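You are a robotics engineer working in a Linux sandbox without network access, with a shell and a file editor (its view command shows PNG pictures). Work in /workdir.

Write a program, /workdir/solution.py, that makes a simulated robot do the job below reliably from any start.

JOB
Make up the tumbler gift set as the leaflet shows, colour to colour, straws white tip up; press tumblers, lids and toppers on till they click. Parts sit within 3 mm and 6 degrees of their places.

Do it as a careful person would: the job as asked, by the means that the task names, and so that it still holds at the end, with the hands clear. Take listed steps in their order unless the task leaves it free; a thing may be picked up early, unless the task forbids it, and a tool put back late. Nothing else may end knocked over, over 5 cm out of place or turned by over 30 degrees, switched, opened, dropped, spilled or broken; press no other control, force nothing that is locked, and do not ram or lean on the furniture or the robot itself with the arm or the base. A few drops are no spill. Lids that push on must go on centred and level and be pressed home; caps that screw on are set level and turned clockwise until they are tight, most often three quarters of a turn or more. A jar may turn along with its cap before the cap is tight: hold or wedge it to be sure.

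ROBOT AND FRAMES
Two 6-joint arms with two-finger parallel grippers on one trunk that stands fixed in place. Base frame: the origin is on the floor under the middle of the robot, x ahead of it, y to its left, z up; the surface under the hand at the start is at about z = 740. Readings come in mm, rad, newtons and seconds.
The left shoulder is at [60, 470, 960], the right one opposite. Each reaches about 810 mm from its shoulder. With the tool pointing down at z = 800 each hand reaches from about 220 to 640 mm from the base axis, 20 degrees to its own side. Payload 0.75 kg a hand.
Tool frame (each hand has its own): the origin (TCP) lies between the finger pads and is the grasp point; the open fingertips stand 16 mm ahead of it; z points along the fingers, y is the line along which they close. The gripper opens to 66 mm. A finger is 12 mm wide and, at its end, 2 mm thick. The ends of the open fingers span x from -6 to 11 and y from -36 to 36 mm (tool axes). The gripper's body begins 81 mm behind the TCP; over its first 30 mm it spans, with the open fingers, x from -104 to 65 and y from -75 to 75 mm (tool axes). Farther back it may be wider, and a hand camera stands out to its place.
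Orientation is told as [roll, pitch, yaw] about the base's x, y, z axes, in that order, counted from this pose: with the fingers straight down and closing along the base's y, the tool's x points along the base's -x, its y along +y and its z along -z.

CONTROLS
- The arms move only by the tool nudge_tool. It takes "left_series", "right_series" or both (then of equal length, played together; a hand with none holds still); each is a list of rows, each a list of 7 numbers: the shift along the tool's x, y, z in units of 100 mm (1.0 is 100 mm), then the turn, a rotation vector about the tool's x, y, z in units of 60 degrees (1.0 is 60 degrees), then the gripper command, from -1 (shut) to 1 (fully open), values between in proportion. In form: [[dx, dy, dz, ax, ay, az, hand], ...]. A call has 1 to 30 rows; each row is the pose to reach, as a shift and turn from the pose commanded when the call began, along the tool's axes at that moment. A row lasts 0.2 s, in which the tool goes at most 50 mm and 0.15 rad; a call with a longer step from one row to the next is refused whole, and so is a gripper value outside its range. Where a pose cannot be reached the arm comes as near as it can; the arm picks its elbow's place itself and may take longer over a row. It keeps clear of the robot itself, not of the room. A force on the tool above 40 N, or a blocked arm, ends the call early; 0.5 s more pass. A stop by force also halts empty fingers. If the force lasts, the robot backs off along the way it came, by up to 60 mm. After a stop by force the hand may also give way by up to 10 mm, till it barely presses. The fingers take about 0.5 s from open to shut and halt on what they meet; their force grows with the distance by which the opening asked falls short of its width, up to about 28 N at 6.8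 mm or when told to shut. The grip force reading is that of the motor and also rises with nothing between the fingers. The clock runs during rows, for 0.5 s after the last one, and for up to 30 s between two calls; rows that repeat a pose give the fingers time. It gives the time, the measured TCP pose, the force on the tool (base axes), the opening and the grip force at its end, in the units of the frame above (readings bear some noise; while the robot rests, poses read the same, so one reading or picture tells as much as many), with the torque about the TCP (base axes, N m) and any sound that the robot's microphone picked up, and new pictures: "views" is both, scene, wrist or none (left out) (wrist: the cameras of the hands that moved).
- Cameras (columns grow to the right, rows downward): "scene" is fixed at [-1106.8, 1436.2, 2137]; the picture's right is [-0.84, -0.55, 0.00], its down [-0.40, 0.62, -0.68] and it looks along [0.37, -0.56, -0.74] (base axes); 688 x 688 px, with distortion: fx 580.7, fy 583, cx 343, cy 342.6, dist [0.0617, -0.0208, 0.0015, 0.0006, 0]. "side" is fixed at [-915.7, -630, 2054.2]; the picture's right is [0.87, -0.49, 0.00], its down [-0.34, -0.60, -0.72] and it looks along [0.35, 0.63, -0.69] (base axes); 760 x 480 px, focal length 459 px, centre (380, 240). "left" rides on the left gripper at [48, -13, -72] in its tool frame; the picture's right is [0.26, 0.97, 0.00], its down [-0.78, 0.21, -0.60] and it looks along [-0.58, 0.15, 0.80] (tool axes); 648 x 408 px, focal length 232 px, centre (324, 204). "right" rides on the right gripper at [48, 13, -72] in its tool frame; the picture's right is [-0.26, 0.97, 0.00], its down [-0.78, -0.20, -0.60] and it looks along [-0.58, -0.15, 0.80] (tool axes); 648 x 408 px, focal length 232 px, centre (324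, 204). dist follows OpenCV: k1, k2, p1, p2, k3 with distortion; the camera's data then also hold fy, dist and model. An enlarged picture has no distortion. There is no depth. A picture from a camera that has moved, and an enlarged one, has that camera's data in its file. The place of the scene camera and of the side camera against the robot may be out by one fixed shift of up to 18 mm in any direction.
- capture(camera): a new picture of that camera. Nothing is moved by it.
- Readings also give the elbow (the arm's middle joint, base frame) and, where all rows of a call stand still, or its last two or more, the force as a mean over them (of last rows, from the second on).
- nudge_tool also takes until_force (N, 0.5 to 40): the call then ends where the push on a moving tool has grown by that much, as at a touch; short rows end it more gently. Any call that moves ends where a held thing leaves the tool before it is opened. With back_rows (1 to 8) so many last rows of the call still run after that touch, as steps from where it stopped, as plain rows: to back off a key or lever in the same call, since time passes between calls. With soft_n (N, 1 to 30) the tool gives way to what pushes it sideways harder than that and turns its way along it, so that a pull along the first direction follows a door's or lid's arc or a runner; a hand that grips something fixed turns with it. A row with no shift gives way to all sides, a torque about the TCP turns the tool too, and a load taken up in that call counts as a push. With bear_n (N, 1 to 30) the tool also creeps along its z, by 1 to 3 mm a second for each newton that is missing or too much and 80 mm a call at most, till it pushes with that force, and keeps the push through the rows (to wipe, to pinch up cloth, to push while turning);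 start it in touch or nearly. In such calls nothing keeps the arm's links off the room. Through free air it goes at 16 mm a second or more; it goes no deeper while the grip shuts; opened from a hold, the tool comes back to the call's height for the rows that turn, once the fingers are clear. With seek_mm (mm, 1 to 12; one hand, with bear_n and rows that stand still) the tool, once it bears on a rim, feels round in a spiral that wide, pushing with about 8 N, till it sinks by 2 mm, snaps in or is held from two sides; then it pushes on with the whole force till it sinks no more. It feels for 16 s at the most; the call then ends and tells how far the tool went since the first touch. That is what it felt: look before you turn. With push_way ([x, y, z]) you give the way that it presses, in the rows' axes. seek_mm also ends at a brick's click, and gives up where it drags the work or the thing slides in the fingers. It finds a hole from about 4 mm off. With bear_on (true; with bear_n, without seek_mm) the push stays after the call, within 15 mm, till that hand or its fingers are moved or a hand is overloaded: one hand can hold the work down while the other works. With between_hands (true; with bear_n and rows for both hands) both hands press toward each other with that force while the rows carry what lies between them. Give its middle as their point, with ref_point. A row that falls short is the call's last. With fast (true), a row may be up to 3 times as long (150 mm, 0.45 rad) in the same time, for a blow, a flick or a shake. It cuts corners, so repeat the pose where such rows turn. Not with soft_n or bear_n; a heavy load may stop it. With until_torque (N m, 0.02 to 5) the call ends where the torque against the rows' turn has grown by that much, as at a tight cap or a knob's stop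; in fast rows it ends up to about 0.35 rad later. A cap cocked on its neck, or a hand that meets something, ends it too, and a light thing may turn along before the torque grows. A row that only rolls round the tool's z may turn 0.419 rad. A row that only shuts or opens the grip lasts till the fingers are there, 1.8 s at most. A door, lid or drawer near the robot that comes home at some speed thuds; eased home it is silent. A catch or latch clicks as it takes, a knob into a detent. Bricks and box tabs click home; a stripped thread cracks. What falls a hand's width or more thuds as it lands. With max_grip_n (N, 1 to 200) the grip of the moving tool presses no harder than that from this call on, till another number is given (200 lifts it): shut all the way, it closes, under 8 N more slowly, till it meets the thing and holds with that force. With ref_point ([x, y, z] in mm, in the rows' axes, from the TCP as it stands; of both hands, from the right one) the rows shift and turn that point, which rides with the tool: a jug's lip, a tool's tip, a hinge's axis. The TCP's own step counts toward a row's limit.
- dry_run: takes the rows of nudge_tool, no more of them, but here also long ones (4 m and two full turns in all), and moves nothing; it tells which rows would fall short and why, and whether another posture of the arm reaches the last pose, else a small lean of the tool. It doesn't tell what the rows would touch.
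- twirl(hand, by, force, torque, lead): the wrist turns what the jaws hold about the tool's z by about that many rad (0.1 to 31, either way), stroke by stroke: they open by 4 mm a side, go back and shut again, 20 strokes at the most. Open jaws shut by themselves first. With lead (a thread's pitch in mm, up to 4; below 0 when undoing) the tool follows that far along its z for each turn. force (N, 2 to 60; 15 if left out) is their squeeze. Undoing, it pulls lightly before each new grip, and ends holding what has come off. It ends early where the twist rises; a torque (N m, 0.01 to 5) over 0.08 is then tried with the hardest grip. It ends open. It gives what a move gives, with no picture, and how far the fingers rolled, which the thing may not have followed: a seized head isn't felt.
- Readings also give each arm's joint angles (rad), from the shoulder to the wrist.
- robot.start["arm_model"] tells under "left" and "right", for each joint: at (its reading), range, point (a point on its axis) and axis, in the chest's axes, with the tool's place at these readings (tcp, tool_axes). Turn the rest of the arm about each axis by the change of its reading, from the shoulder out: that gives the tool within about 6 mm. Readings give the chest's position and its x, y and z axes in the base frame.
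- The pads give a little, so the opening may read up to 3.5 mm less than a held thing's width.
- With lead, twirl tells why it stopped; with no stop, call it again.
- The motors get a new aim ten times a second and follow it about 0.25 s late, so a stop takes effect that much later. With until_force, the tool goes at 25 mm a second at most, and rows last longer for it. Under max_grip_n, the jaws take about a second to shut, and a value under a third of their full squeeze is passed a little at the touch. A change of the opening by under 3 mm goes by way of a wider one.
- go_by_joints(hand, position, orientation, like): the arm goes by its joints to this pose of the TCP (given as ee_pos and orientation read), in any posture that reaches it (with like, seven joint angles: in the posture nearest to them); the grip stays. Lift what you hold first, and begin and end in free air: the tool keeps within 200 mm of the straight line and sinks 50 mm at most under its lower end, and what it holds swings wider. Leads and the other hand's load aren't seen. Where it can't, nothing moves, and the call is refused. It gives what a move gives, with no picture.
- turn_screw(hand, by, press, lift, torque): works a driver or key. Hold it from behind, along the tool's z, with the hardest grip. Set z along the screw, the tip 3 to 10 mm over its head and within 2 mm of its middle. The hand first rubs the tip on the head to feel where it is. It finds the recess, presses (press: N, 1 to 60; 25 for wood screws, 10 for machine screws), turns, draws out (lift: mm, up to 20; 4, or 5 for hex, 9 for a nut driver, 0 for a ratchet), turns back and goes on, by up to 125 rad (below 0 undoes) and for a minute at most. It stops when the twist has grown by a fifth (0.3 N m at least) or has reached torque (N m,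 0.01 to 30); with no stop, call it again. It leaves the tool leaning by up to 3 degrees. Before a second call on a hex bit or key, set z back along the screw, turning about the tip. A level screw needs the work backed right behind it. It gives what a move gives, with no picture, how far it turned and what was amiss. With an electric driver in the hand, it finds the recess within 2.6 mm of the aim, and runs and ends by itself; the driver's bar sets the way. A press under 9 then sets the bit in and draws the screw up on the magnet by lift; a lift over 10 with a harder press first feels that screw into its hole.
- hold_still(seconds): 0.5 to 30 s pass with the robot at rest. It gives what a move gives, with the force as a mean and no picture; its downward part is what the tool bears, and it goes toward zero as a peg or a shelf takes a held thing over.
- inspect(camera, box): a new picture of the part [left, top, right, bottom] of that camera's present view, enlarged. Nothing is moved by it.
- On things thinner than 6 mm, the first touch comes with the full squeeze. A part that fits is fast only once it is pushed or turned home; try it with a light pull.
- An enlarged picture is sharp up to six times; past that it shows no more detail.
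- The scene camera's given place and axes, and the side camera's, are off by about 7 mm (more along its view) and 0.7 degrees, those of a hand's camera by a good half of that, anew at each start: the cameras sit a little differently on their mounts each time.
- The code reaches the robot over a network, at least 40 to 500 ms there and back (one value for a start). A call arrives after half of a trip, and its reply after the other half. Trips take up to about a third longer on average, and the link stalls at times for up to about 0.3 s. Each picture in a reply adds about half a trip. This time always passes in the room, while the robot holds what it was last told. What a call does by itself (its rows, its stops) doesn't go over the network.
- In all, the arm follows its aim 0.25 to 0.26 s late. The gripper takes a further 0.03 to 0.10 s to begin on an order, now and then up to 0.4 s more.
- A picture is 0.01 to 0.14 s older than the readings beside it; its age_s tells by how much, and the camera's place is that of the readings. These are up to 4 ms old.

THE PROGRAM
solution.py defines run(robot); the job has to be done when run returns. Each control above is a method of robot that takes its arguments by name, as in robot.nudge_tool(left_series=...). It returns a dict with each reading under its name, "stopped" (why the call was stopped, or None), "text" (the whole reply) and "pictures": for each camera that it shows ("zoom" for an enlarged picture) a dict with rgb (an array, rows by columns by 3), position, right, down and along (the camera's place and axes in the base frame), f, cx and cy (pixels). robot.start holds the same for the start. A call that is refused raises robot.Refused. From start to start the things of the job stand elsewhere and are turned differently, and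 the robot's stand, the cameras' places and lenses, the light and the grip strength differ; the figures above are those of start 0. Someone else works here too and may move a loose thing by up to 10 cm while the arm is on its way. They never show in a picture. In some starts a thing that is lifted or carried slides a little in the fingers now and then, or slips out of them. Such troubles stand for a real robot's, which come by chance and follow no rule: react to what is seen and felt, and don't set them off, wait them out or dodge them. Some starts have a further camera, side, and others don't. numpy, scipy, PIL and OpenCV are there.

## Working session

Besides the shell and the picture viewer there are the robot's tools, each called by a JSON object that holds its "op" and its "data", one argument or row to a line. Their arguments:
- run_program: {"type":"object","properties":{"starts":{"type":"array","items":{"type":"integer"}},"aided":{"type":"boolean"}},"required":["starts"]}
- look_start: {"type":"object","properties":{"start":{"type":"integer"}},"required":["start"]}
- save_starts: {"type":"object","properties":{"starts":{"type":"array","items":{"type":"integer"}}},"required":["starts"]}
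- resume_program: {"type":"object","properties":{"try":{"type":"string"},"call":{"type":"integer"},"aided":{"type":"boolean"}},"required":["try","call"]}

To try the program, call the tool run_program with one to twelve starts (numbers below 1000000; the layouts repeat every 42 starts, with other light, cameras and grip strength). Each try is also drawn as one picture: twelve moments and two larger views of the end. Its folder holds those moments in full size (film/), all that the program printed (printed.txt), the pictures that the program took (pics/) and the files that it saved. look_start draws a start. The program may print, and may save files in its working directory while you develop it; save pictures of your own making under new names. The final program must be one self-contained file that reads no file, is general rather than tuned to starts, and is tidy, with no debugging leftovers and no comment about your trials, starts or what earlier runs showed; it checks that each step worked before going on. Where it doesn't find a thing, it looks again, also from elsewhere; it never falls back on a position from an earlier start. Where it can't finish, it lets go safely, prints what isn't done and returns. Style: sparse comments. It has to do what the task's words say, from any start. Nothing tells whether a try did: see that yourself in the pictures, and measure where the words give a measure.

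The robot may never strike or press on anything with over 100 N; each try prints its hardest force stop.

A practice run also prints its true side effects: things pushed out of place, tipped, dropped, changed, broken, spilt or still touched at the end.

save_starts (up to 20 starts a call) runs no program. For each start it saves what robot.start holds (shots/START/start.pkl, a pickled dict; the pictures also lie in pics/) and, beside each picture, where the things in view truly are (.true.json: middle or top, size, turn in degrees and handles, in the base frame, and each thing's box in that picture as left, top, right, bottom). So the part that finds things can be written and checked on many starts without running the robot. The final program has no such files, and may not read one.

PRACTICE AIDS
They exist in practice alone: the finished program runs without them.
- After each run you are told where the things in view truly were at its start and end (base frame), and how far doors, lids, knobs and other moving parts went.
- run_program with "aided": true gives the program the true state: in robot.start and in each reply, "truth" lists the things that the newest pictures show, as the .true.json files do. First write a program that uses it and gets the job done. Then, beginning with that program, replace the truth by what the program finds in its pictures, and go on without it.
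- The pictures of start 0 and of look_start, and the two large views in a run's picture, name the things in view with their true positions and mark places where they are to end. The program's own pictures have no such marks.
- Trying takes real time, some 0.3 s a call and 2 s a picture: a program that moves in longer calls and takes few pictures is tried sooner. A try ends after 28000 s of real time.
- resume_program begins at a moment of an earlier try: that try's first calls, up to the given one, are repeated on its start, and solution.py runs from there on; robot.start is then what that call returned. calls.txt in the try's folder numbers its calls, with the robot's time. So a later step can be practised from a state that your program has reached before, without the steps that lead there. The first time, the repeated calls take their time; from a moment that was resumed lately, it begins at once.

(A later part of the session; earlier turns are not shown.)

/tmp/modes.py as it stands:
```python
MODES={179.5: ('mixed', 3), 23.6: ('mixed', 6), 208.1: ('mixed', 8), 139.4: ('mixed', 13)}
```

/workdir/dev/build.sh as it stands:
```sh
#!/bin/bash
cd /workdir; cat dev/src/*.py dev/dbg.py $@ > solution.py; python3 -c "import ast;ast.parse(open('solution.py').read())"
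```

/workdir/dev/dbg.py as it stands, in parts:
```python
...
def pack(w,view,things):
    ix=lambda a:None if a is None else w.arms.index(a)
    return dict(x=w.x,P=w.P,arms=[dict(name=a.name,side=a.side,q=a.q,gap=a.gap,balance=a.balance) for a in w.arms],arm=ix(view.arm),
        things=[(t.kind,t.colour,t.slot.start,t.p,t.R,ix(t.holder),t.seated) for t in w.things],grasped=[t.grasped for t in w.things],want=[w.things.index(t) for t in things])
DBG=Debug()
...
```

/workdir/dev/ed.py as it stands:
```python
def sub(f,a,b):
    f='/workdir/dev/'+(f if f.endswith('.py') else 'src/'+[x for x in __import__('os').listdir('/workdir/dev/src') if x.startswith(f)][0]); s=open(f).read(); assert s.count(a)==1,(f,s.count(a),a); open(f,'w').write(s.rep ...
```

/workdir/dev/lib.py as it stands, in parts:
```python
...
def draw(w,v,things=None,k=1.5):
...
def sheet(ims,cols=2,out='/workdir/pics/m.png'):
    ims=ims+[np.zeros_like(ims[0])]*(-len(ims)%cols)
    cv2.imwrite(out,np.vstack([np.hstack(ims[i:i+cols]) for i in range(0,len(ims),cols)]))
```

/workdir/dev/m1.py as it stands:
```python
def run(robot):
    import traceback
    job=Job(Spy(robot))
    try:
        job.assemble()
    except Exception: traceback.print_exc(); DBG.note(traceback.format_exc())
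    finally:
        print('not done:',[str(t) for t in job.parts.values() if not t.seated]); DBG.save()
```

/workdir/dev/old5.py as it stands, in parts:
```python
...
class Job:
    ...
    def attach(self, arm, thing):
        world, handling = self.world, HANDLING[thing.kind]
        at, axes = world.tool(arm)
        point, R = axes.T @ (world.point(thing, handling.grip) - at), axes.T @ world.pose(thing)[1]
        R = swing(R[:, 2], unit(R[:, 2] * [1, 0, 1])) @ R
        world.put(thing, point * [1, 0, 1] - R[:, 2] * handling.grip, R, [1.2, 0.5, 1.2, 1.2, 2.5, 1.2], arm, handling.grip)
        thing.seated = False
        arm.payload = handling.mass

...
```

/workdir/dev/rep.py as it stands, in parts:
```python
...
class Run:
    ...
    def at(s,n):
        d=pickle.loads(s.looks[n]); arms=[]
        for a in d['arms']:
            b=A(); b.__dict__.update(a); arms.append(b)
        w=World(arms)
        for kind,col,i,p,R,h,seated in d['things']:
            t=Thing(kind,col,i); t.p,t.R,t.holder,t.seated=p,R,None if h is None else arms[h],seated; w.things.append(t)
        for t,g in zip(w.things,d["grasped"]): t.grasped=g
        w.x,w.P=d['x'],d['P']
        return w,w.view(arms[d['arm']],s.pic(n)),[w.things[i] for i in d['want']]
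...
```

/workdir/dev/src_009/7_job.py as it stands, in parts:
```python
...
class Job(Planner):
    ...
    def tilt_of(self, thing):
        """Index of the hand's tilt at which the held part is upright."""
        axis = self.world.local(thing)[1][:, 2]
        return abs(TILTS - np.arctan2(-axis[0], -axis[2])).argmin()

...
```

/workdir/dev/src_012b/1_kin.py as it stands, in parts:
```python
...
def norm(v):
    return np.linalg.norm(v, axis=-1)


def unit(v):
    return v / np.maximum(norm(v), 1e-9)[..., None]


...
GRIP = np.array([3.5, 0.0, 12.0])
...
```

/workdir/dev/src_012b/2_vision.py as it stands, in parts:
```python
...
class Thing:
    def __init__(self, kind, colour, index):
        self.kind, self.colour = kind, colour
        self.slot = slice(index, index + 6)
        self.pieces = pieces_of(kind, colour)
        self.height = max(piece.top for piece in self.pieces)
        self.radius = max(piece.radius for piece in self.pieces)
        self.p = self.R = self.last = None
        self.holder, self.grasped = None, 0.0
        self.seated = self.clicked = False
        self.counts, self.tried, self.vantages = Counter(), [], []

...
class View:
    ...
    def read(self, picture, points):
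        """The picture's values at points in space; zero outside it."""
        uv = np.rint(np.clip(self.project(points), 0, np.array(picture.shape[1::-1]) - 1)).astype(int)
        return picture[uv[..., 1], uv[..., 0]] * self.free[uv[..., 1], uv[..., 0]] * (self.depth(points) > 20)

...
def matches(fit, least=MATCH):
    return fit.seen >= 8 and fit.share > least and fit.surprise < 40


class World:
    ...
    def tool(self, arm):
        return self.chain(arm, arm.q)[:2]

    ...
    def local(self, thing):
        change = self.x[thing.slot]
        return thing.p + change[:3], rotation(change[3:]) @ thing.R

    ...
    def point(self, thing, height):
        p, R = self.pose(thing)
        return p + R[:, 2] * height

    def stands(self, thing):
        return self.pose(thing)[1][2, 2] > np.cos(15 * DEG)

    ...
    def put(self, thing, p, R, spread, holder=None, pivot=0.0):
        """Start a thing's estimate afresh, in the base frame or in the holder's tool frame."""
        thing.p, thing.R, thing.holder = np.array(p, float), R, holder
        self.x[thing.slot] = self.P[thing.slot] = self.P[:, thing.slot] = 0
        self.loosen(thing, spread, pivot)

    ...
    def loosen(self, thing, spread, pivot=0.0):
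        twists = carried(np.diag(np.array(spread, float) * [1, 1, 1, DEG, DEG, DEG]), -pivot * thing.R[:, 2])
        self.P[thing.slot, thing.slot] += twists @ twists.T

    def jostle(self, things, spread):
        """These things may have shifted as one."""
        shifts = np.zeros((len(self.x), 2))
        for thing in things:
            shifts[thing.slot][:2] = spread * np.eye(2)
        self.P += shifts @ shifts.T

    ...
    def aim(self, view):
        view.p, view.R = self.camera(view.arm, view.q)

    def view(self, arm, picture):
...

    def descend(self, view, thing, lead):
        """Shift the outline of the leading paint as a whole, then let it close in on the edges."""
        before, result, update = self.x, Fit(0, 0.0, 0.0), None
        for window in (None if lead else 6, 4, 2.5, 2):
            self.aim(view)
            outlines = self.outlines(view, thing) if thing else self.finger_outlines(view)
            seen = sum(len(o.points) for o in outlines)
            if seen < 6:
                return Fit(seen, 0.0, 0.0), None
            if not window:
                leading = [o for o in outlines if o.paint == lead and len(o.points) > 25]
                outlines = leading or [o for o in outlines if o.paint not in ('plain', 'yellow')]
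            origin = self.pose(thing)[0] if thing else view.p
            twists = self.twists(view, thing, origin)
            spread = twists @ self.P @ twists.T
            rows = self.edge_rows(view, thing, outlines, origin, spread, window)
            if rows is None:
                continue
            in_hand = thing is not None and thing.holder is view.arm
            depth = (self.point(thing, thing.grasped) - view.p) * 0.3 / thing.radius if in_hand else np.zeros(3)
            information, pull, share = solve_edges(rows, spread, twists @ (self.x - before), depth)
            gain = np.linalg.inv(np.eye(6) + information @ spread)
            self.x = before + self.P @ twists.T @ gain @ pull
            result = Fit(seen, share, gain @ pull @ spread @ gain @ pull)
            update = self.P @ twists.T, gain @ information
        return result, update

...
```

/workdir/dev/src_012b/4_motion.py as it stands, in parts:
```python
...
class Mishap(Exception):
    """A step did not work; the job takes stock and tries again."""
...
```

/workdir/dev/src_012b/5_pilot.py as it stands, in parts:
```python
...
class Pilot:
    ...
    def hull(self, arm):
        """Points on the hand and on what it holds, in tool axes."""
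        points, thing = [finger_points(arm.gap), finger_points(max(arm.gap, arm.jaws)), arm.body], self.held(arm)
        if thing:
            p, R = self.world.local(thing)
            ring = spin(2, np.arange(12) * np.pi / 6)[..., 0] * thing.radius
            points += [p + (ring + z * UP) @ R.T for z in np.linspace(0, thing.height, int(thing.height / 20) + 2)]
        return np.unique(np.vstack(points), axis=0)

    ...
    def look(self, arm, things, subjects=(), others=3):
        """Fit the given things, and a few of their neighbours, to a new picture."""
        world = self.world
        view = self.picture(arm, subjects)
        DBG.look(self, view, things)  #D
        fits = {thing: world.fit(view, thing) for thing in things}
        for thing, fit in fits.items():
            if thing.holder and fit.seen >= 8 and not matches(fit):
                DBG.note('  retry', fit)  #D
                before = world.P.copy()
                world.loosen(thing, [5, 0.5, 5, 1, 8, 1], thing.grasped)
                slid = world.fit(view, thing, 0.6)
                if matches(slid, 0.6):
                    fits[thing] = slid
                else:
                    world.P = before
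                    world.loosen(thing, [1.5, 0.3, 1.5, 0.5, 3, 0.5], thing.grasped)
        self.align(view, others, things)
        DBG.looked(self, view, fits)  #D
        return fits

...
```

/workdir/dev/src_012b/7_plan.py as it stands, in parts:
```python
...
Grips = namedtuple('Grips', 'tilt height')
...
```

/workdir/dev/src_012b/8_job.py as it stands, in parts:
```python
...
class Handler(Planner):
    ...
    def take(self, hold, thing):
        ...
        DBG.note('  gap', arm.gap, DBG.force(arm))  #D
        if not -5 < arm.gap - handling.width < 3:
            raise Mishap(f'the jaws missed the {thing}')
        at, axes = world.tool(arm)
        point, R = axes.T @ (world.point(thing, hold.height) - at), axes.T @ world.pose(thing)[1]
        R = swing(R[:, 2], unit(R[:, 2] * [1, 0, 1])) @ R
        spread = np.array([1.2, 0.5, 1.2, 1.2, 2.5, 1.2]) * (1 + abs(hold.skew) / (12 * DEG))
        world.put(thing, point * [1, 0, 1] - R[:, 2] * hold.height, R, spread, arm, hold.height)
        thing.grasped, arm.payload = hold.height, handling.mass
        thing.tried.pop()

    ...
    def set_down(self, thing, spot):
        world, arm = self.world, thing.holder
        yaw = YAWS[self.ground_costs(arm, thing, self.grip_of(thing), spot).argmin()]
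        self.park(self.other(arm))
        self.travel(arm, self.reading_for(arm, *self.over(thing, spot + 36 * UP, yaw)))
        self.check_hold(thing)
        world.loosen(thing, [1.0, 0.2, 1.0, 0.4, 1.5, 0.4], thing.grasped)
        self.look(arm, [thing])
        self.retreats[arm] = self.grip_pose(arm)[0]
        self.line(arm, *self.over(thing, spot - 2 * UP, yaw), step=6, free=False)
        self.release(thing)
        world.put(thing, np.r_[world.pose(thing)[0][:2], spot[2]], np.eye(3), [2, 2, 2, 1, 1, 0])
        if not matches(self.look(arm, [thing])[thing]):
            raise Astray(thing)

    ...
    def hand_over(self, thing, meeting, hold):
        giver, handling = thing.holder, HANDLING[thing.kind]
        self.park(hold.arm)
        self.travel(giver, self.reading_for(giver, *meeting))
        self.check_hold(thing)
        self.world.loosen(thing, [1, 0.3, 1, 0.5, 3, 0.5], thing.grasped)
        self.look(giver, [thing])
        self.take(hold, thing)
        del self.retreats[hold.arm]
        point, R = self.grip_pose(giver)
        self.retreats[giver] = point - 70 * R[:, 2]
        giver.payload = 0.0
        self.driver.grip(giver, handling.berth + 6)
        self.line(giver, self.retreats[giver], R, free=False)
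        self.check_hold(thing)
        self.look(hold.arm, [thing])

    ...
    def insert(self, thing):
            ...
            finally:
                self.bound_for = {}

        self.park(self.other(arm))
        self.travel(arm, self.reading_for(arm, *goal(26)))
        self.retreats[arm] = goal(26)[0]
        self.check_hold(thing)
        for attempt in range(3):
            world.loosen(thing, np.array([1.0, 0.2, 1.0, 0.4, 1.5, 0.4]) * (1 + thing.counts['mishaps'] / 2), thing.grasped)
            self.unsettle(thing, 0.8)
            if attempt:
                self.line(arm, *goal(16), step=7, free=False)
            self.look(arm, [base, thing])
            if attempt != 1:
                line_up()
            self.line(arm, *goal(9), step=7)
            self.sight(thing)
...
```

```bash
cd /workdir; export OMP_NUM_THREADS=1 OPENBLAS_NUM_THREADS=1
cat > /tmp/e.py <<'EOF'
exec(open('/workdir/dev/ed.py').read())
sub('2',"""        self.p = self.R = self.last = None
        self.holder, self.grasped = None, 0.0
""","""        self.p = self.R = self.last = self.holder = None
""")
sub('2',"""    def stands(self, thing):""","""    def grasped(self, thing):
        \"\"\"How far up its axis a held part has the grasp point.\"\"\"
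        p, R = self.local(thing)
        return (GRIP - p) @ R[:, 2]

    def stands(self, thing):""")
sub('2',"""    def jostle(self, things, spread):""","""    def slacken(self, thing, amount):
        \"\"\"A held part may have shifted between the fingers.\"\"\"
        self.loosen(thing, amount * np.array([1.0, 0.2, 1.0, 0.4, 1.5, 0.4]), self.grasped(thing))

    def jostle(self, things, spread):""")
sub('2',"(self.point(thing, thing.grasped) - view.p) * 0.3 / thing.radius if in_hand else np.zeros(3)","(self.point(thing, self.grasped(thing)) - view.p) * 0.3 / thing.radius if in_hand else np.zeros(3)")
sub('2',"""    def descend(self, view, thing, lead):""","""    def refit(self, view, thing):
        \"\"\"Fit a held part anew: slid down in the fingers or, if it has been astray, end for end.\"\"\"
        (p, R), before = self.local(thing), (self.x, self.P, thing.p, thing.R)
        down = unit(self.tool(thing.holder)[1][2] * [-1, 0, -1])
        starts = [(p + slide * down, R) for slide in range(0, 36, 7)]
        if thing.last is not None and thing.kind in ('tumbler', 'straw'):
            starts += [(p + (thing.height + slide) * R[:, 2], R * [1, -1, -1]) for slide in (-12, -6, 0, 6, 12)]
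        trials = [(0.6, None, before)]
        for p, R in starts:
            self.x, self.P = before[0].copy(), before[1].copy()
            self.put(thing, p, R, [4, 0.7, 4, 1.5, 6, 1.5], thing.holder, (GRIP - p) @ R[:, 2])
            fit = self.fit(view, thing, 0.6)
            DBG.note('    refit', p, R[:, 2], f'{fit.seen} {fit.share:.2f} {fit.surprise:.0f}')  #D
            if matches(fit, 0.6) and fit.seen >= 20:
                trials.append((fit.share - fit.surprise / 200, fit, (self.x, self.P, p, R)))
        _, fit, (self.x, self.P, thing.p, thing.R) = max(trials, key=lambda trial: trial[0])
        self.aim(view)
        return fit

    def descend(self, view, thing, lead):""")
sub('5',"""                before = world.P.copy()
                world.loosen(thing, [5, 0.5, 5, 1, 8, 1], thing.grasped)
                slid = world.fit(view, thing, 0.6)
                if matches(slid, 0.6):
                    fits[thing] = slid
                else:
                    world.P = before
                    world.loosen(thing, [1.5, 0.3, 1.5, 0.5, 3, 0.5], thing.grasped)
""","""                before = world.local(thing)[0]
                fits[thing] = world.refit(view, thing) or fit
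                if norm(world.local(thing)[0] - before) > 15:
                    raise Mishap(f'the {thing} has shifted in the fingers')
                world.slacken(thing, 1.5 * (not matches(fits[thing])))
""")
sub('7',"""        p, R = self.world.local(thing)
        return Grips(np.array([np.arctan2(-R[0, 2], -R[2, 2])]), np.array([(GRIP - p) @ R[:, 2]]))""","""        axis = self.world.local(thing)[1][:, 2]
        return Grips(np.array([np.arctan2(-axis[0], -axis[2])]), np.array([self.world.grasped(thing)]))""")
sub('8',"thing.grasped, arm.payload = hold.height, handling.mass","arm.payload = handling.mass")
sub('8',"        world.loosen(thing, [1.0, 0.2, 1.0, 0.4, 1.5, 0.4], thing.grasped)\n","        world.slacken(thing, 1.0)\n")
sub('8',"self.world.loosen(thing, [1, 0.3, 1, 0.5, 3, 0.5], thing.grasped)","self.world.slacken(thing, 1.6)")
sub('8',"world.loosen(thing, np.array([1.0, 0.2, 1.0, 0.4, 1.5, 0.4]) * (1 + thing.counts['mishaps'] / 2), thing.grasped)","world.slacken(thing, 1 + thing.counts['mishaps'] / 2)")
sub('dbg.py',"grasped=[t.grasped for t in w.things],","last=[t.last for t in w.things],")
sub('rep.py',"""        for t,g in zip(w.things,d["grasped"]): t.grasped=g
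""","""        for t,g in zip(w.things,d.get("last",[np.zeros(3)]*99)): t.last=g
""")
EOF
python3 /tmp/e.py
cat > /tmp/sl.py <<'EOF'
import sys
args=sys.argv[1:]
__name__='x'
exec(open('/workdir/dev/rep.py').read())
class DBG:
    note=staticmethod(print)
ims=[]
for a in args:
    run,n=a.split(':'); n=int(n); r=Run(run); w,v,ts=r.at(n)
    t=[t for t in ts if t.holder][0]
    for o in ts:
        if o is not t: w.fit(v,o)
    print(a,t,w.local(t)[0],w.local(t)[1][:,2]); t0=time.time()
    print('  =>',w.refit(v,t),w.local(t)[0],w.local(t)[1][:,2],round(time.time()-t0,1))
    im=draw(w,v,[t],1.2); ims.append(cv2.resize(im,(777,489)))
sheet(ims,2)
EOF
python3 /tmp/sl.py 012_13:239 012_13:244 012_3:275 010_7:535 010_7:540 010_1:577 010_0:702 012_8:81
```

```text
012_13:239 teal tumbler [ 22.33  -0.   119.55] [-0.17  0.   -0.99]
    refit [ 22.33  -0.   119.55] [-0.17  0.   -0.99] 171 0.39 0
    refit [ 23.52  -0.   126.45] [-0.17  0.   -0.99] 179 0.44 0
    refit [ 24.71  -0.   133.34] [-0.17  0.   -0.99] 186 0.48 1
    refit [ 25.91  -0.   140.24] [-0.17  0.   -0.99] 194 0.77 0
    refit [ 27.1   -0.   147.14] [-0.17  0.   -0.99] 191 0.56 2
    refit [ 28.29  -0.   154.04] [-0.17  0.   -0.99] 194 0.46 10
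    refit [1.98 0.   3.32] [ 0.17 -0.    0.99] 95 0.80 0
    refit [ 0.95  0.   -2.59] [ 0.17 -0.    0.99] 95 0.78 0
    refit [-0.09  0.   -8.5 ] [ 0.17 -0.    0.99] 93 0.71 0
    refit [ -1.12   0.   -14.41] [ 0.17 -0.    0.99] 98 0.58 0
    refit [ -2.16   0.   -20.32] [ 0.17 -0.    0.99] 98 0.54 0
  => Fit(seen=95, share=np.float64(0.8), surprise=np.float64(0.19075488225611237)) [ 1.   -0.14  4.55] [0.18 0.   0.98] 2.1
012_13:244 teal tumbler [ 22.33  -0.   119.55] [-0.17  0.   -0.99]
    refit [ 22.33  -0.   119.55] [-0.17  0.   -0.99] 103 0.39 0
    refit [ 23.51  -0.   126.45] [-0.17  0.   -0.99] 106 0.64 13
    refit [ 24.69  -0.   133.35] [-0.17  0.   -0.99] 106 0.72 4
    refit [ 25.87  -0.   140.25] [-0.17  0.   -0.99] 105 0.82 1
    refit [ 27.05  -0.   147.15] [-0.17  0.   -0.99] 105 0.82 2
    refit [ 28.23  -0.   154.05] [-0.17  0.   -0.99] 105 0.83 10
    refit [1.98 0.   3.32] [ 0.17 -0.    0.99] 76 0.64 1
    refit [ 0.95  0.   -2.59] [ 0.17 -0.    0.99] 77 0.53 0
    refit [-0.09  0.   -8.5 ] [ 0.17 -0.    0.99] 77 0.49 0
    refit [ -1.12   0.   -14.41] [ 0.17 -0.    0.99] 76 0.49 1
    refit [ -2.16   0.   -20.32] [ 0.17 -0.    0.99] 75 0.51 1
  => Fit(seen=105, share=np.float64(0.819047619047619), surprise=np.float64(0.5258695039458763)) [ 25.17  -1.43 141.51] [-0.18  0.01 -0.98] 1.7
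012_3:275 purple tumbler [-57.34  -0.04  62.73] [ 0.76 -0.   -0.65]
    refit [-57.34  -0.04  62.73] [ 0.76 -0.   -0.65] 120 0.39 0
    refit [-62.69  -0.04  67.25] [ 0.76 -0.   -0.65] 173 0.32 7
    refit [-68.04  -0.04  71.76] [ 0.76 -0.   -0.65] 169 0.31 7
    refit [-73.38  -0.04  76.28] [ 0.76 -0.   -0.65] 190 0.24 3
    refit [-78.73  -0.04  80.8 ] [ 0.76 -0.   -0.65] 181 0.21 4
    refit [-84.07  -0.04  85.32] [ 0.76 -0.   -0.65] 151 0.22 0
    refit [ 32.74  -0.17 -13.49] [-0.76  0.    0.65] 71 0.30 0
    refit [ 37.32  -0.17 -17.37] [-0.76  0.    0.65] 53 0.77 1
    refit [ 41.9   -0.18 -21.24] [-0.76  0.    0.65] 56 0.73 0
    refit [ 46.48  -0.19 -25.12] [-0.76  0.    0.65] 50 0.48 0
    refit [ 51.06  -0.19 -29.  ] [-0.76  0.    0.65] 48 0.50 0
  => Fit(seen=53, share=np.float64(0.7735849056603774), surprise=np.float64(1.073709374666486)) [ 41.04  -0.19 -19.31] [-0.77  0.    0.64] 2.3
010_7:535 purple tumbler [ 36.9   -0.   -17.11] [-0.76  0.    0.65]
    refit [ 36.9   -0.   -17.11] [-0.76  0.    0.65] 108 0.46 0
    refit [ 39.21  -0.   -10.5 ] [-0.76  0.    0.65] 106 0.44 2
    refit [41.52 -0.   -3.89] [-0.76  0.    0.65] 103 0.32 4
    refit [43.83 -0.    2.72] [-0.76  0.    0.65] 104 0.28 7
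    refit [46.13 -0.    9.33] [-0.76  0.    0.65] 107 0.21 9
    refit [48.44 -0.   15.94] [-0.76  0.    0.65] 101 0.10 2
    refit [-52.54   0.    59.86] [ 0.76 -0.   -0.65] 168 0.31 2
    refit [-57.09   0.    63.78] [ 0.76 -0.   -0.65] 191 0.36 0
    refit [-61.63   0.    67.69] [ 0.76 -0.   -0.65] 191 0.87 1
    refit [-66.18   0.    71.6 ] [ 0.76 -0.   -0.65] 192 0.29 0
    refit [-70.73   0.    75.52] [ 0.76 -0.   -0.65] 183 0.28 0
  => Fit(seen=191, share=np.float64(0.8743455497382199), surprise=np.float64(0.5104598049673726)) [-60.24   0.91  66.66] [ 0.76 -0.01 -0.65] 2.2
010_7:540 purple tumbler [ 36.9   -0.   -17.11] [-0.76  0.    0.65]
    refit [ 36.9   -0.   -17.11] [-0.76  0.    0.65] 194 0.57 5
    refit [ 42.04  -0.   -12.36] [-0.76  0.    0.65] 194 0.28 3
    refit [47.19 -0.   -7.61] [-0.76  0.    0.65] 216 0.18 7
    refit [52.33 -0.   -2.86] [-0.76  0.    0.65] 220 0.08 6
    refit [57.47 -0.    1.89] [-0.76  0.    0.65] 232 0.03 0
    refit [62.62 -0.    6.63] [-0.76  0.    0.65] 228 0.03 0
    refit [-52.54   0.    59.86] [ 0.76 -0.   -0.65] 94 0.23 0
    refit [-57.09   0.    63.78] [ 0.76 -0.   -0.65] 92 0.53 5
    refit [-61.63   0.    67.69] [ 0.76 -0.   -0.65] 92 0.73 5
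    refit [-66.18   0.    71.6 ] [ 0.76 -0.   -0.65] 93 0.46 5
    refit [-70.73   0.    75.52] [ 0.76 -0.   -0.65] 92 0.50 7
  => Fit(seen=92, share=np.float64(0.7282608695652174), surprise=np.float64(4.56070225991122)) [-62.28  -3.84  65.54] [ 0.76  0.04 -0.65] 2.5
010_1:577 purple straw [-105.64    0.     34.85] [ 0.98 -0.   -0.19]
    refit [-105.64    0.     34.85] [ 0.98 -0.   -0.19] 48 0.21 0
    refit [-105.3     0.     41.84] [ 0.98 -0.   -0.19] 46 0.22 2
    refit [-104.97    0.     48.83] [ 0.98 -0.   -0.19] 46 0.22 7
    refit [-104.63    0.     55.82] [ 0.98 -0.   -0.19] 47 0.23 17
    refit [-104.3     0.     62.81] [ 0.98 -0.   -0.19] 50 0.24 29
    refit [-103.96    0.     69.81] [ 0.98 -0.   -0.19] 48 0.00 0
    refit [44.5 -0.   5.9] [-0.98  0.    0.19] 22 0.73 1
    refit [50.39 -0.    4.76] [-0.98  0.    0.19] 26 0.88 3
    refit [56.28 -0.    3.63] [-0.98  0.    0.19] 26 0.85 0
    refit [62.17 -0.    2.49] [-0.98  0.    0.19] 20 0.90 0
    refit [68.06 -0.    1.36] [-0.98  0.    0.19] 20 0.90 0
  => Fit(seen=20, share=np.float64(0.9), surprise=np.float64(0.17651685317713361)) [67.68 -0.05 -0.68] [-0.97 -0.    0.22] 0.8
010_0:702 teal topper [ 6.52 -0.07 26.68] [-0.16  0.   -0.99]
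    refit [ 6.52 -0.07 26.68] [-0.16  0.   -0.99] 27 1.00 0
    refit [ 7.65 -0.07 33.59] [-0.16  0.   -0.99] 27 1.00 1
    refit [ 8.79 -0.07 40.49] [-0.16  0.   -0.99] 59 0.14 1
    refit [ 9.93 -0.07 47.4 ] [-0.16  0.   -0.99] 52 0.13 2
    refit [11.06 -0.07 54.31] [-0.16  0.   -0.99] 70 0.00 0
    refit [12.2  -0.07 61.21] [-0.16  0.   -0.99] 43 0.00 0
  => Fit(seen=27, share=np.float64(1.0), surprise=np.float64(0.447484325222989)) [ 7.12 -0.1  29.25] [-0.17  0.   -0.99] 0.5
012_8:81 purple boot [10.66  0.03 30.48] [-0.35  0.   -0.94]
    refit [10.66  0.03 30.48] [-0.35  0.   -0.94] 65 0.95 1
    refit [13.16  0.03 37.03] [-0.35  0.   -0.94] 64 0.97 7
    refit [15.65  0.03 43.57] [-0.35  0.   -0.94] 44 0.20 0
    refit [18.14  0.03 50.11] [-0.35  0.   -0.94] 30 0.20 1
    refit [20.64  0.03 56.65] [-0.35  0.   -0.94] 51 0.14 2
    refit [23.13  0.03 63.19] [-0.35  0.   -0.94] 74 0.11 1
  => Fit(seen=65, share=np.float64(0.9538461538461539), surprise=np.float64(1.2136675720143375)) [ 9.82  0.44 28.  ] [-0.35  0.01 -0.94] 0.3
```

View /workdir/pics/m.png

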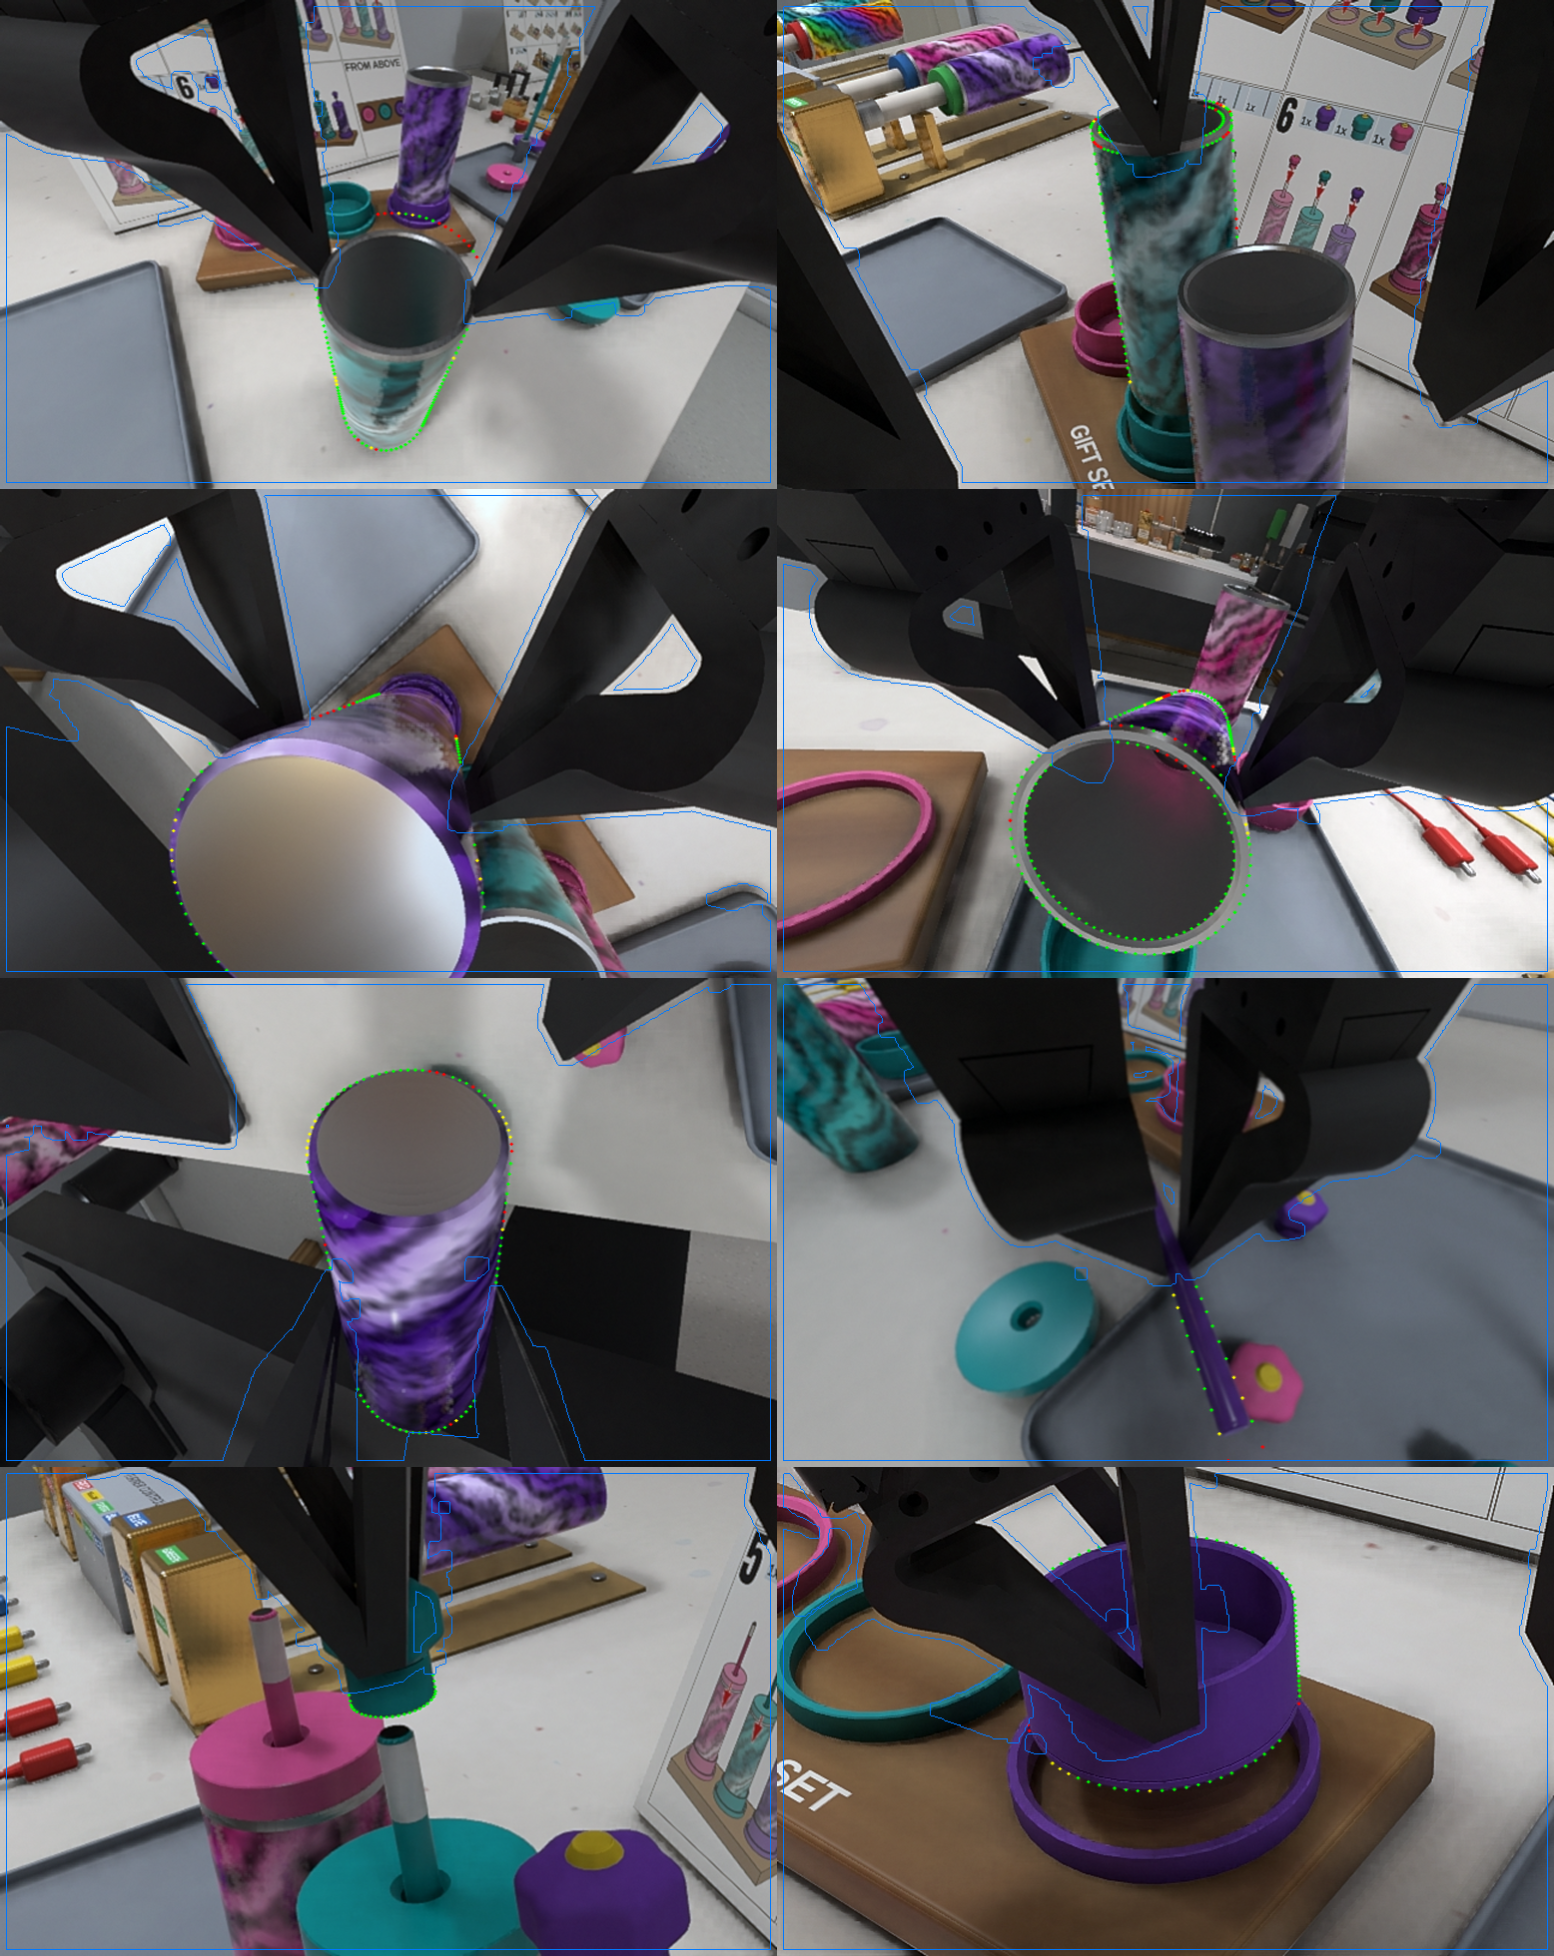

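```bash
cd /workdir; export OMP_NUM_THREADS=1 OPENBLAS_NUM_THREADS=1
cat > /tmp/e.py <<'EOF'
exec(open('/workdir/dev/ed.py').read())
sub('2',"for slide in range(0, 36, 7)]","for slide in range(0, 36, 5)]")
sub('2',"for slide in (-12, -6, 0, 6, 12)]","for slide in range(-12, 13, 4)]")
sub('2',"trials = [(0.6, None, before)]","trials = [(8, None, before)]")
sub('2',"""            if matches(fit, 0.6) and fit.seen >= 20:
                trials.append((fit.share - fit.surprise / 200, fit, (self.x, self.P, p, R)))
""","""            if matches(fit, 0.6):
                trials.append((fit.seen * (2 * fit.share - 1) - fit.surprise / 4, fit, (self.x, self.P, p, R)))
""")
EOF
python3 /tmp/e.py
python3 /tmp/sl.py 012_13:239 012_13:241 012_13:243 012_13:244 012_13:251 012_3:275 012_3:277 010_7:535 010_7:540 010_1:577 010_1:587| grep -v refit; cat dev/fakeall.sh; cat dev/m2.py; cat dev/modes.py
```

```text
012_13:239 teal tumbler [ 22.33  -0.   119.55] [-0.17  0.   -0.99]
  => Fit(seen=194, share=np.float64(0.7319587628865979), surprise=np.float64(0.5015189341121208)) [ 23.69  -0.36 142.04] [-0.16  0.   -0.99] 2.8
012_13:241 teal tumbler [ 22.33  -0.   119.55] [-0.17  0.   -0.99]
  => Fit(seen=157, share=np.float64(0.802547770700637), surprise=np.float64(0.5204421566424168)) [ 25.53   0.08 141.63] [-0.17 -0.   -0.98] 2.2
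012_13:243 teal tumbler [ 22.33  -0.   119.55] [-0.17  0.   -0.99]
  => Fit(seen=166, share=np.float64(0.8493975903614458), surprise=np.float64(0.5635408455305856)) [ 25.92  -0.02 141.43] [-0.18 -0.   -0.98] 2.1
012_13:244 teal tumbler [ 22.33  -0.   119.55] [-0.17  0.   -0.99]
  => Fit(seen=105, share=np.float64(0.8476190476190476), surprise=np.float64(0.9198409381618967)) [ 25.17  -1.53 141.66] [-0.18  0.01 -0.98] 2.0
012_13:251 teal tumbler [ 22.33  -0.   119.55] [-0.17  0.   -0.99]
  => Fit(seen=166, share=np.float64(0.8614457831325302), surprise=np.float64(3.712274184368289)) [ 25.65   0.03 141.7 ] [-0.18 -0.   -0.98] 2.6
012_3:275 purple tumbler [-57.34  -0.04  62.73] [ 0.76 -0.   -0.65]
  => Fit(seen=56, share=np.float64(0.7321428571428571), surprise=np.float64(0.17394910867429492)) [ 41.2   -0.24 -19.64] [-0.77  0.    0.64] 3.0
012_3:277 purple tumbler [-57.31  -0.03  62.75] [ 0.76 -0.   -0.65]
  => Fit(seen=57, share=np.float64(0.7368421052631579), surprise=np.float64(0.33363945972416936)) [ 41.08  -0.27 -19.44] [-0.77  0.    0.64] 3.4
010_7:535 purple tumbler [ 36.9   -0.   -17.11] [-0.76  0.    0.65]
  => Fit(seen=191, share=np.float64(0.8743455497382199), surprise=np.float64(0.5104598049673726)) [-60.24   0.91  66.66] [ 0.76 -0.01 -0.65] 2.7
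010_7:540 purple tumbler [ 36.9   -0.   -17.11] [-0.76  0.    0.65]
  => Fit(seen=92, share=np.float64(0.75), surprise=np.float64(5.298437556438589)) [-61.93  -3.74  65.27] [ 0.76  0.04 -0.65] 2.9
010_1:577 purple straw [-105.64    0.     34.85] [ 0.98 -0.   -0.19]
  => Fit(seen=26, share=np.float64(0.9230769230769231), surprise=np.float64(1.1284475589515017)) [56.06 -0.37  4.38] [-0.98  0.    0.19] 1.0
010_1:587 purple straw [-105.64    0.     34.85] [ 0.98 -0.   -0.19]
  => Fit(seen=26, share=np.float64(0.9615384615384616), surprise=np.float64(1.2334747859244115)) [56.26 -0.3   4.9 ] [-0.98 -0.    0.18] 1.0
#!/bin/bash
export OMP_NUM_THREADS=1 OPENBLAS_NUM_THREADS=1
cd /workdir; echo $@ | tr ' ' '\n' | xargs -P2 -I{} sh -c "python3 dev/fake.py {} > /tmp/f$TAG{}.txt 2>&1"
def drop_test(job,spy,mode,seed):
    rng=np.random.default_rng(seed); done=set(); order=list(rng.permutation(COLOURS)); travel,follow=job.travel,job.driver.follow
    def next_part():
        if len(DBG.log)>640: return None
        for c in order:
            for k in KINDS:
                t=job.parts[k,c]
                if t.seated and k=='topper': return None
                if t.seated: continue
                if t.counts['steps']<20 and t.counts['mishaps']<4: return t
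                break
    def let_go(arm):
        job.driver.grip(arm,0,4); job.driver.call('hold_still',seconds=2); raise Mishap('test drop')
    def mytravel(arm,q):
        t=job.held(arm)
        if not t or (t if mode=='mixed' else t.kind) in done: return travel(arm,q)
        done.add(t); done.add(t.kind); w=job.world
        if mode=='mixed' and (len(DBG.log)>1000 or rng.random()>dict(boot=.2,tumbler=.3,lid=.25,straw=.4,topper=.4)[t.kind]): return travel(arm,q)
        if mode=='flip' and t.kind!='straw' or mode=='mixed' and t.kind in('boot','lid') and rng.random()<.4:
            spot=job.free_spots(t,lambda S:norm(S-[400,-arm.side*rng.uniform(150,300),740])/60,1)[0]; ax=(ATTITUDES@w.local(t)[1][:,2])[:,2]
            for lo,hh in itertools.product((-.8,-.55,-.3),(70,95,120,150)):
              R=ATTITUDES[ax<lo]; pt=spot+UP*hh; c=job.awkwardness(arm,pt,R,60,(0,),[t])
              if c.min()<14:
                travel(arm,job.reading_for(arm,pt,R[c.argmin()])); DBG.note('dropped test flip',pt); job.driver.grip(arm,66,4); let_go(arm)
        def myfollow(a,path,free=True):
            job.driver.follow=follow; k=max(3,int(len(path)*rng.uniform(.2,.95))); spy.open_last=3; DBG.note('dropped test',k,len(path),forward(a.side,path[k-3]).p)
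            spy.open_last=0; k>25 and job.driver.play(a,a.aim_for(path[:k-20],0)); spy.open_last=3; job.driver.play(a,a.aim_for(path[k-20 if k>25 else 0:k],0)); let_go(a)
        job.driver.follow=myfollow; travel(arm,q)
    job.travel=mytravel
    if mode!='mixed': job.next_part=next_part
def scatter(job,spy,seed):
    rng=np.random.default_rng(seed); job.attempt(job.survey); w=job.world; job.sweep=lambda:[]
    order=[(k,c) for c in rng.permutation(COLOURS) for k in rng.permutation(KINDS)]
    def one(t):
        grips,options=job.choices(t); arm=min(job.arms,key=lambda a:(options[a][0]+grip_cost(t,grips)).min()); c=options[arm][0]+grip_cost(t,grips)
        if not np.isfinite(c.min()): return
        job.pick(options[arm][1][c.argmin()],t); done=False
        if t.kind in('boot','lid') and rng.random()<.7 or t.kind in ('topper','tumbler') and rng.random()<.3:
            spot=job.free_spots(t,lambda S:norm(S-[420,-arm.side*rng.uniform(100,400),740])/60,1)[0]; ax=(ATTITUDES@w.local(t)[1][:,2])[:,2]
            for lo,hh in itertools.product((-.8,-.55,-.3),(70,95,120,150)):
                R=ATTITUDES[ax<lo]; pt=spot+UP*(hh+30*(t.kind=='tumbler')); c=job.awkwardness(arm,pt,R,60,(0,),[t])
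                if c.min()<14:
                    job.travel(arm,job.reading_for(arm,pt,R[c.argmin()])); DBG.note('dropped test flip',pt); job.driver.grip(arm,66,4); done=True; break
        if not done:
            p,R=job.grip_pose(arm); goal=np.r_[w.pose(job.stand)[0][:2]*.6+p[:2]*.4,p[2]+rng.uniform(20,170)]; follow=job.driver.follow
            def myfollow(a,path,free=True):
                k=max(4,int(len(path)*rng.uniform(.3,.95))); k=min(k,28); spy.open_last=3; DBG.note('dropped test',k,len(path),forward(a.side,path[k-3]).p); job.driver.play(a,a.aim_for(path[:k],0))
            job.driver.follow=myfollow
            try: job.travel(arm,job.reading_for(arm,goal,R))
            finally: job.driver.follow=follow
        job.driver.grip(arm,0,4); job.driver.call('hold_still',seconds=2); raise Mishap('test drop')
    for k,c in order:
        t=job.parts[k,c]
        if len(DBG.log)>620: break
        if t.p is None: continue
        job.attempt(lambda:one(t),t); job.attempt(lambda:None,t)
        if t.p is None: job.attempt(lambda:job.search(t),t)
def run(robot):
    import traceback
    spy=Spy(robot); job=Job(spy); mode,n=MODES.get(round(robot.start['left_ee_pos'][0]+robot.start['right_ee_pos'][1],1),('',0))
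    if mode in('drop','flip','mixed'): drop_test(job,spy,mode,n)
    try:
        scatter(job,spy,n) if mode=='scatter' else job.assemble()
    except Exception: traceback.print_exc(); DBG.note(traceback.format_exc())
    finally:
        print(mode,'not done:',[str(t) for t in job.parts.values() if not t.seated]); DBG.save()
import sys,pickle
M={}
for a in sys.argv[1:]:
    n,m=a.split(':'); s=pickle.load(open(f'/workdir/shots/{n}/start.pkl','rb')); M[round(float(s['left_ee_pos'][0]+s['right_ee_pos'][1]),1)]=(m,int(n))
open('/tmp/modes.py','w').write(f'MODES={M!r}\n'); print(M)
```

```bash
cd /workdir; time dev/fakeall.sh 12 14; grep -e MISHAP -e END -e LIMIT -e Error /tmp/f12.txt /tmp/f14.txt; dev/build.sh dev/m1.py; wc -l solution.py
```

```text
/tmp/f12.txt:END 12 426 743 78 []
/tmp/f14.txt:END 14 461 795 76 []
2455 solution.py
real	1m18.434s
user	2m32.969s
sys	0m0.446s
```

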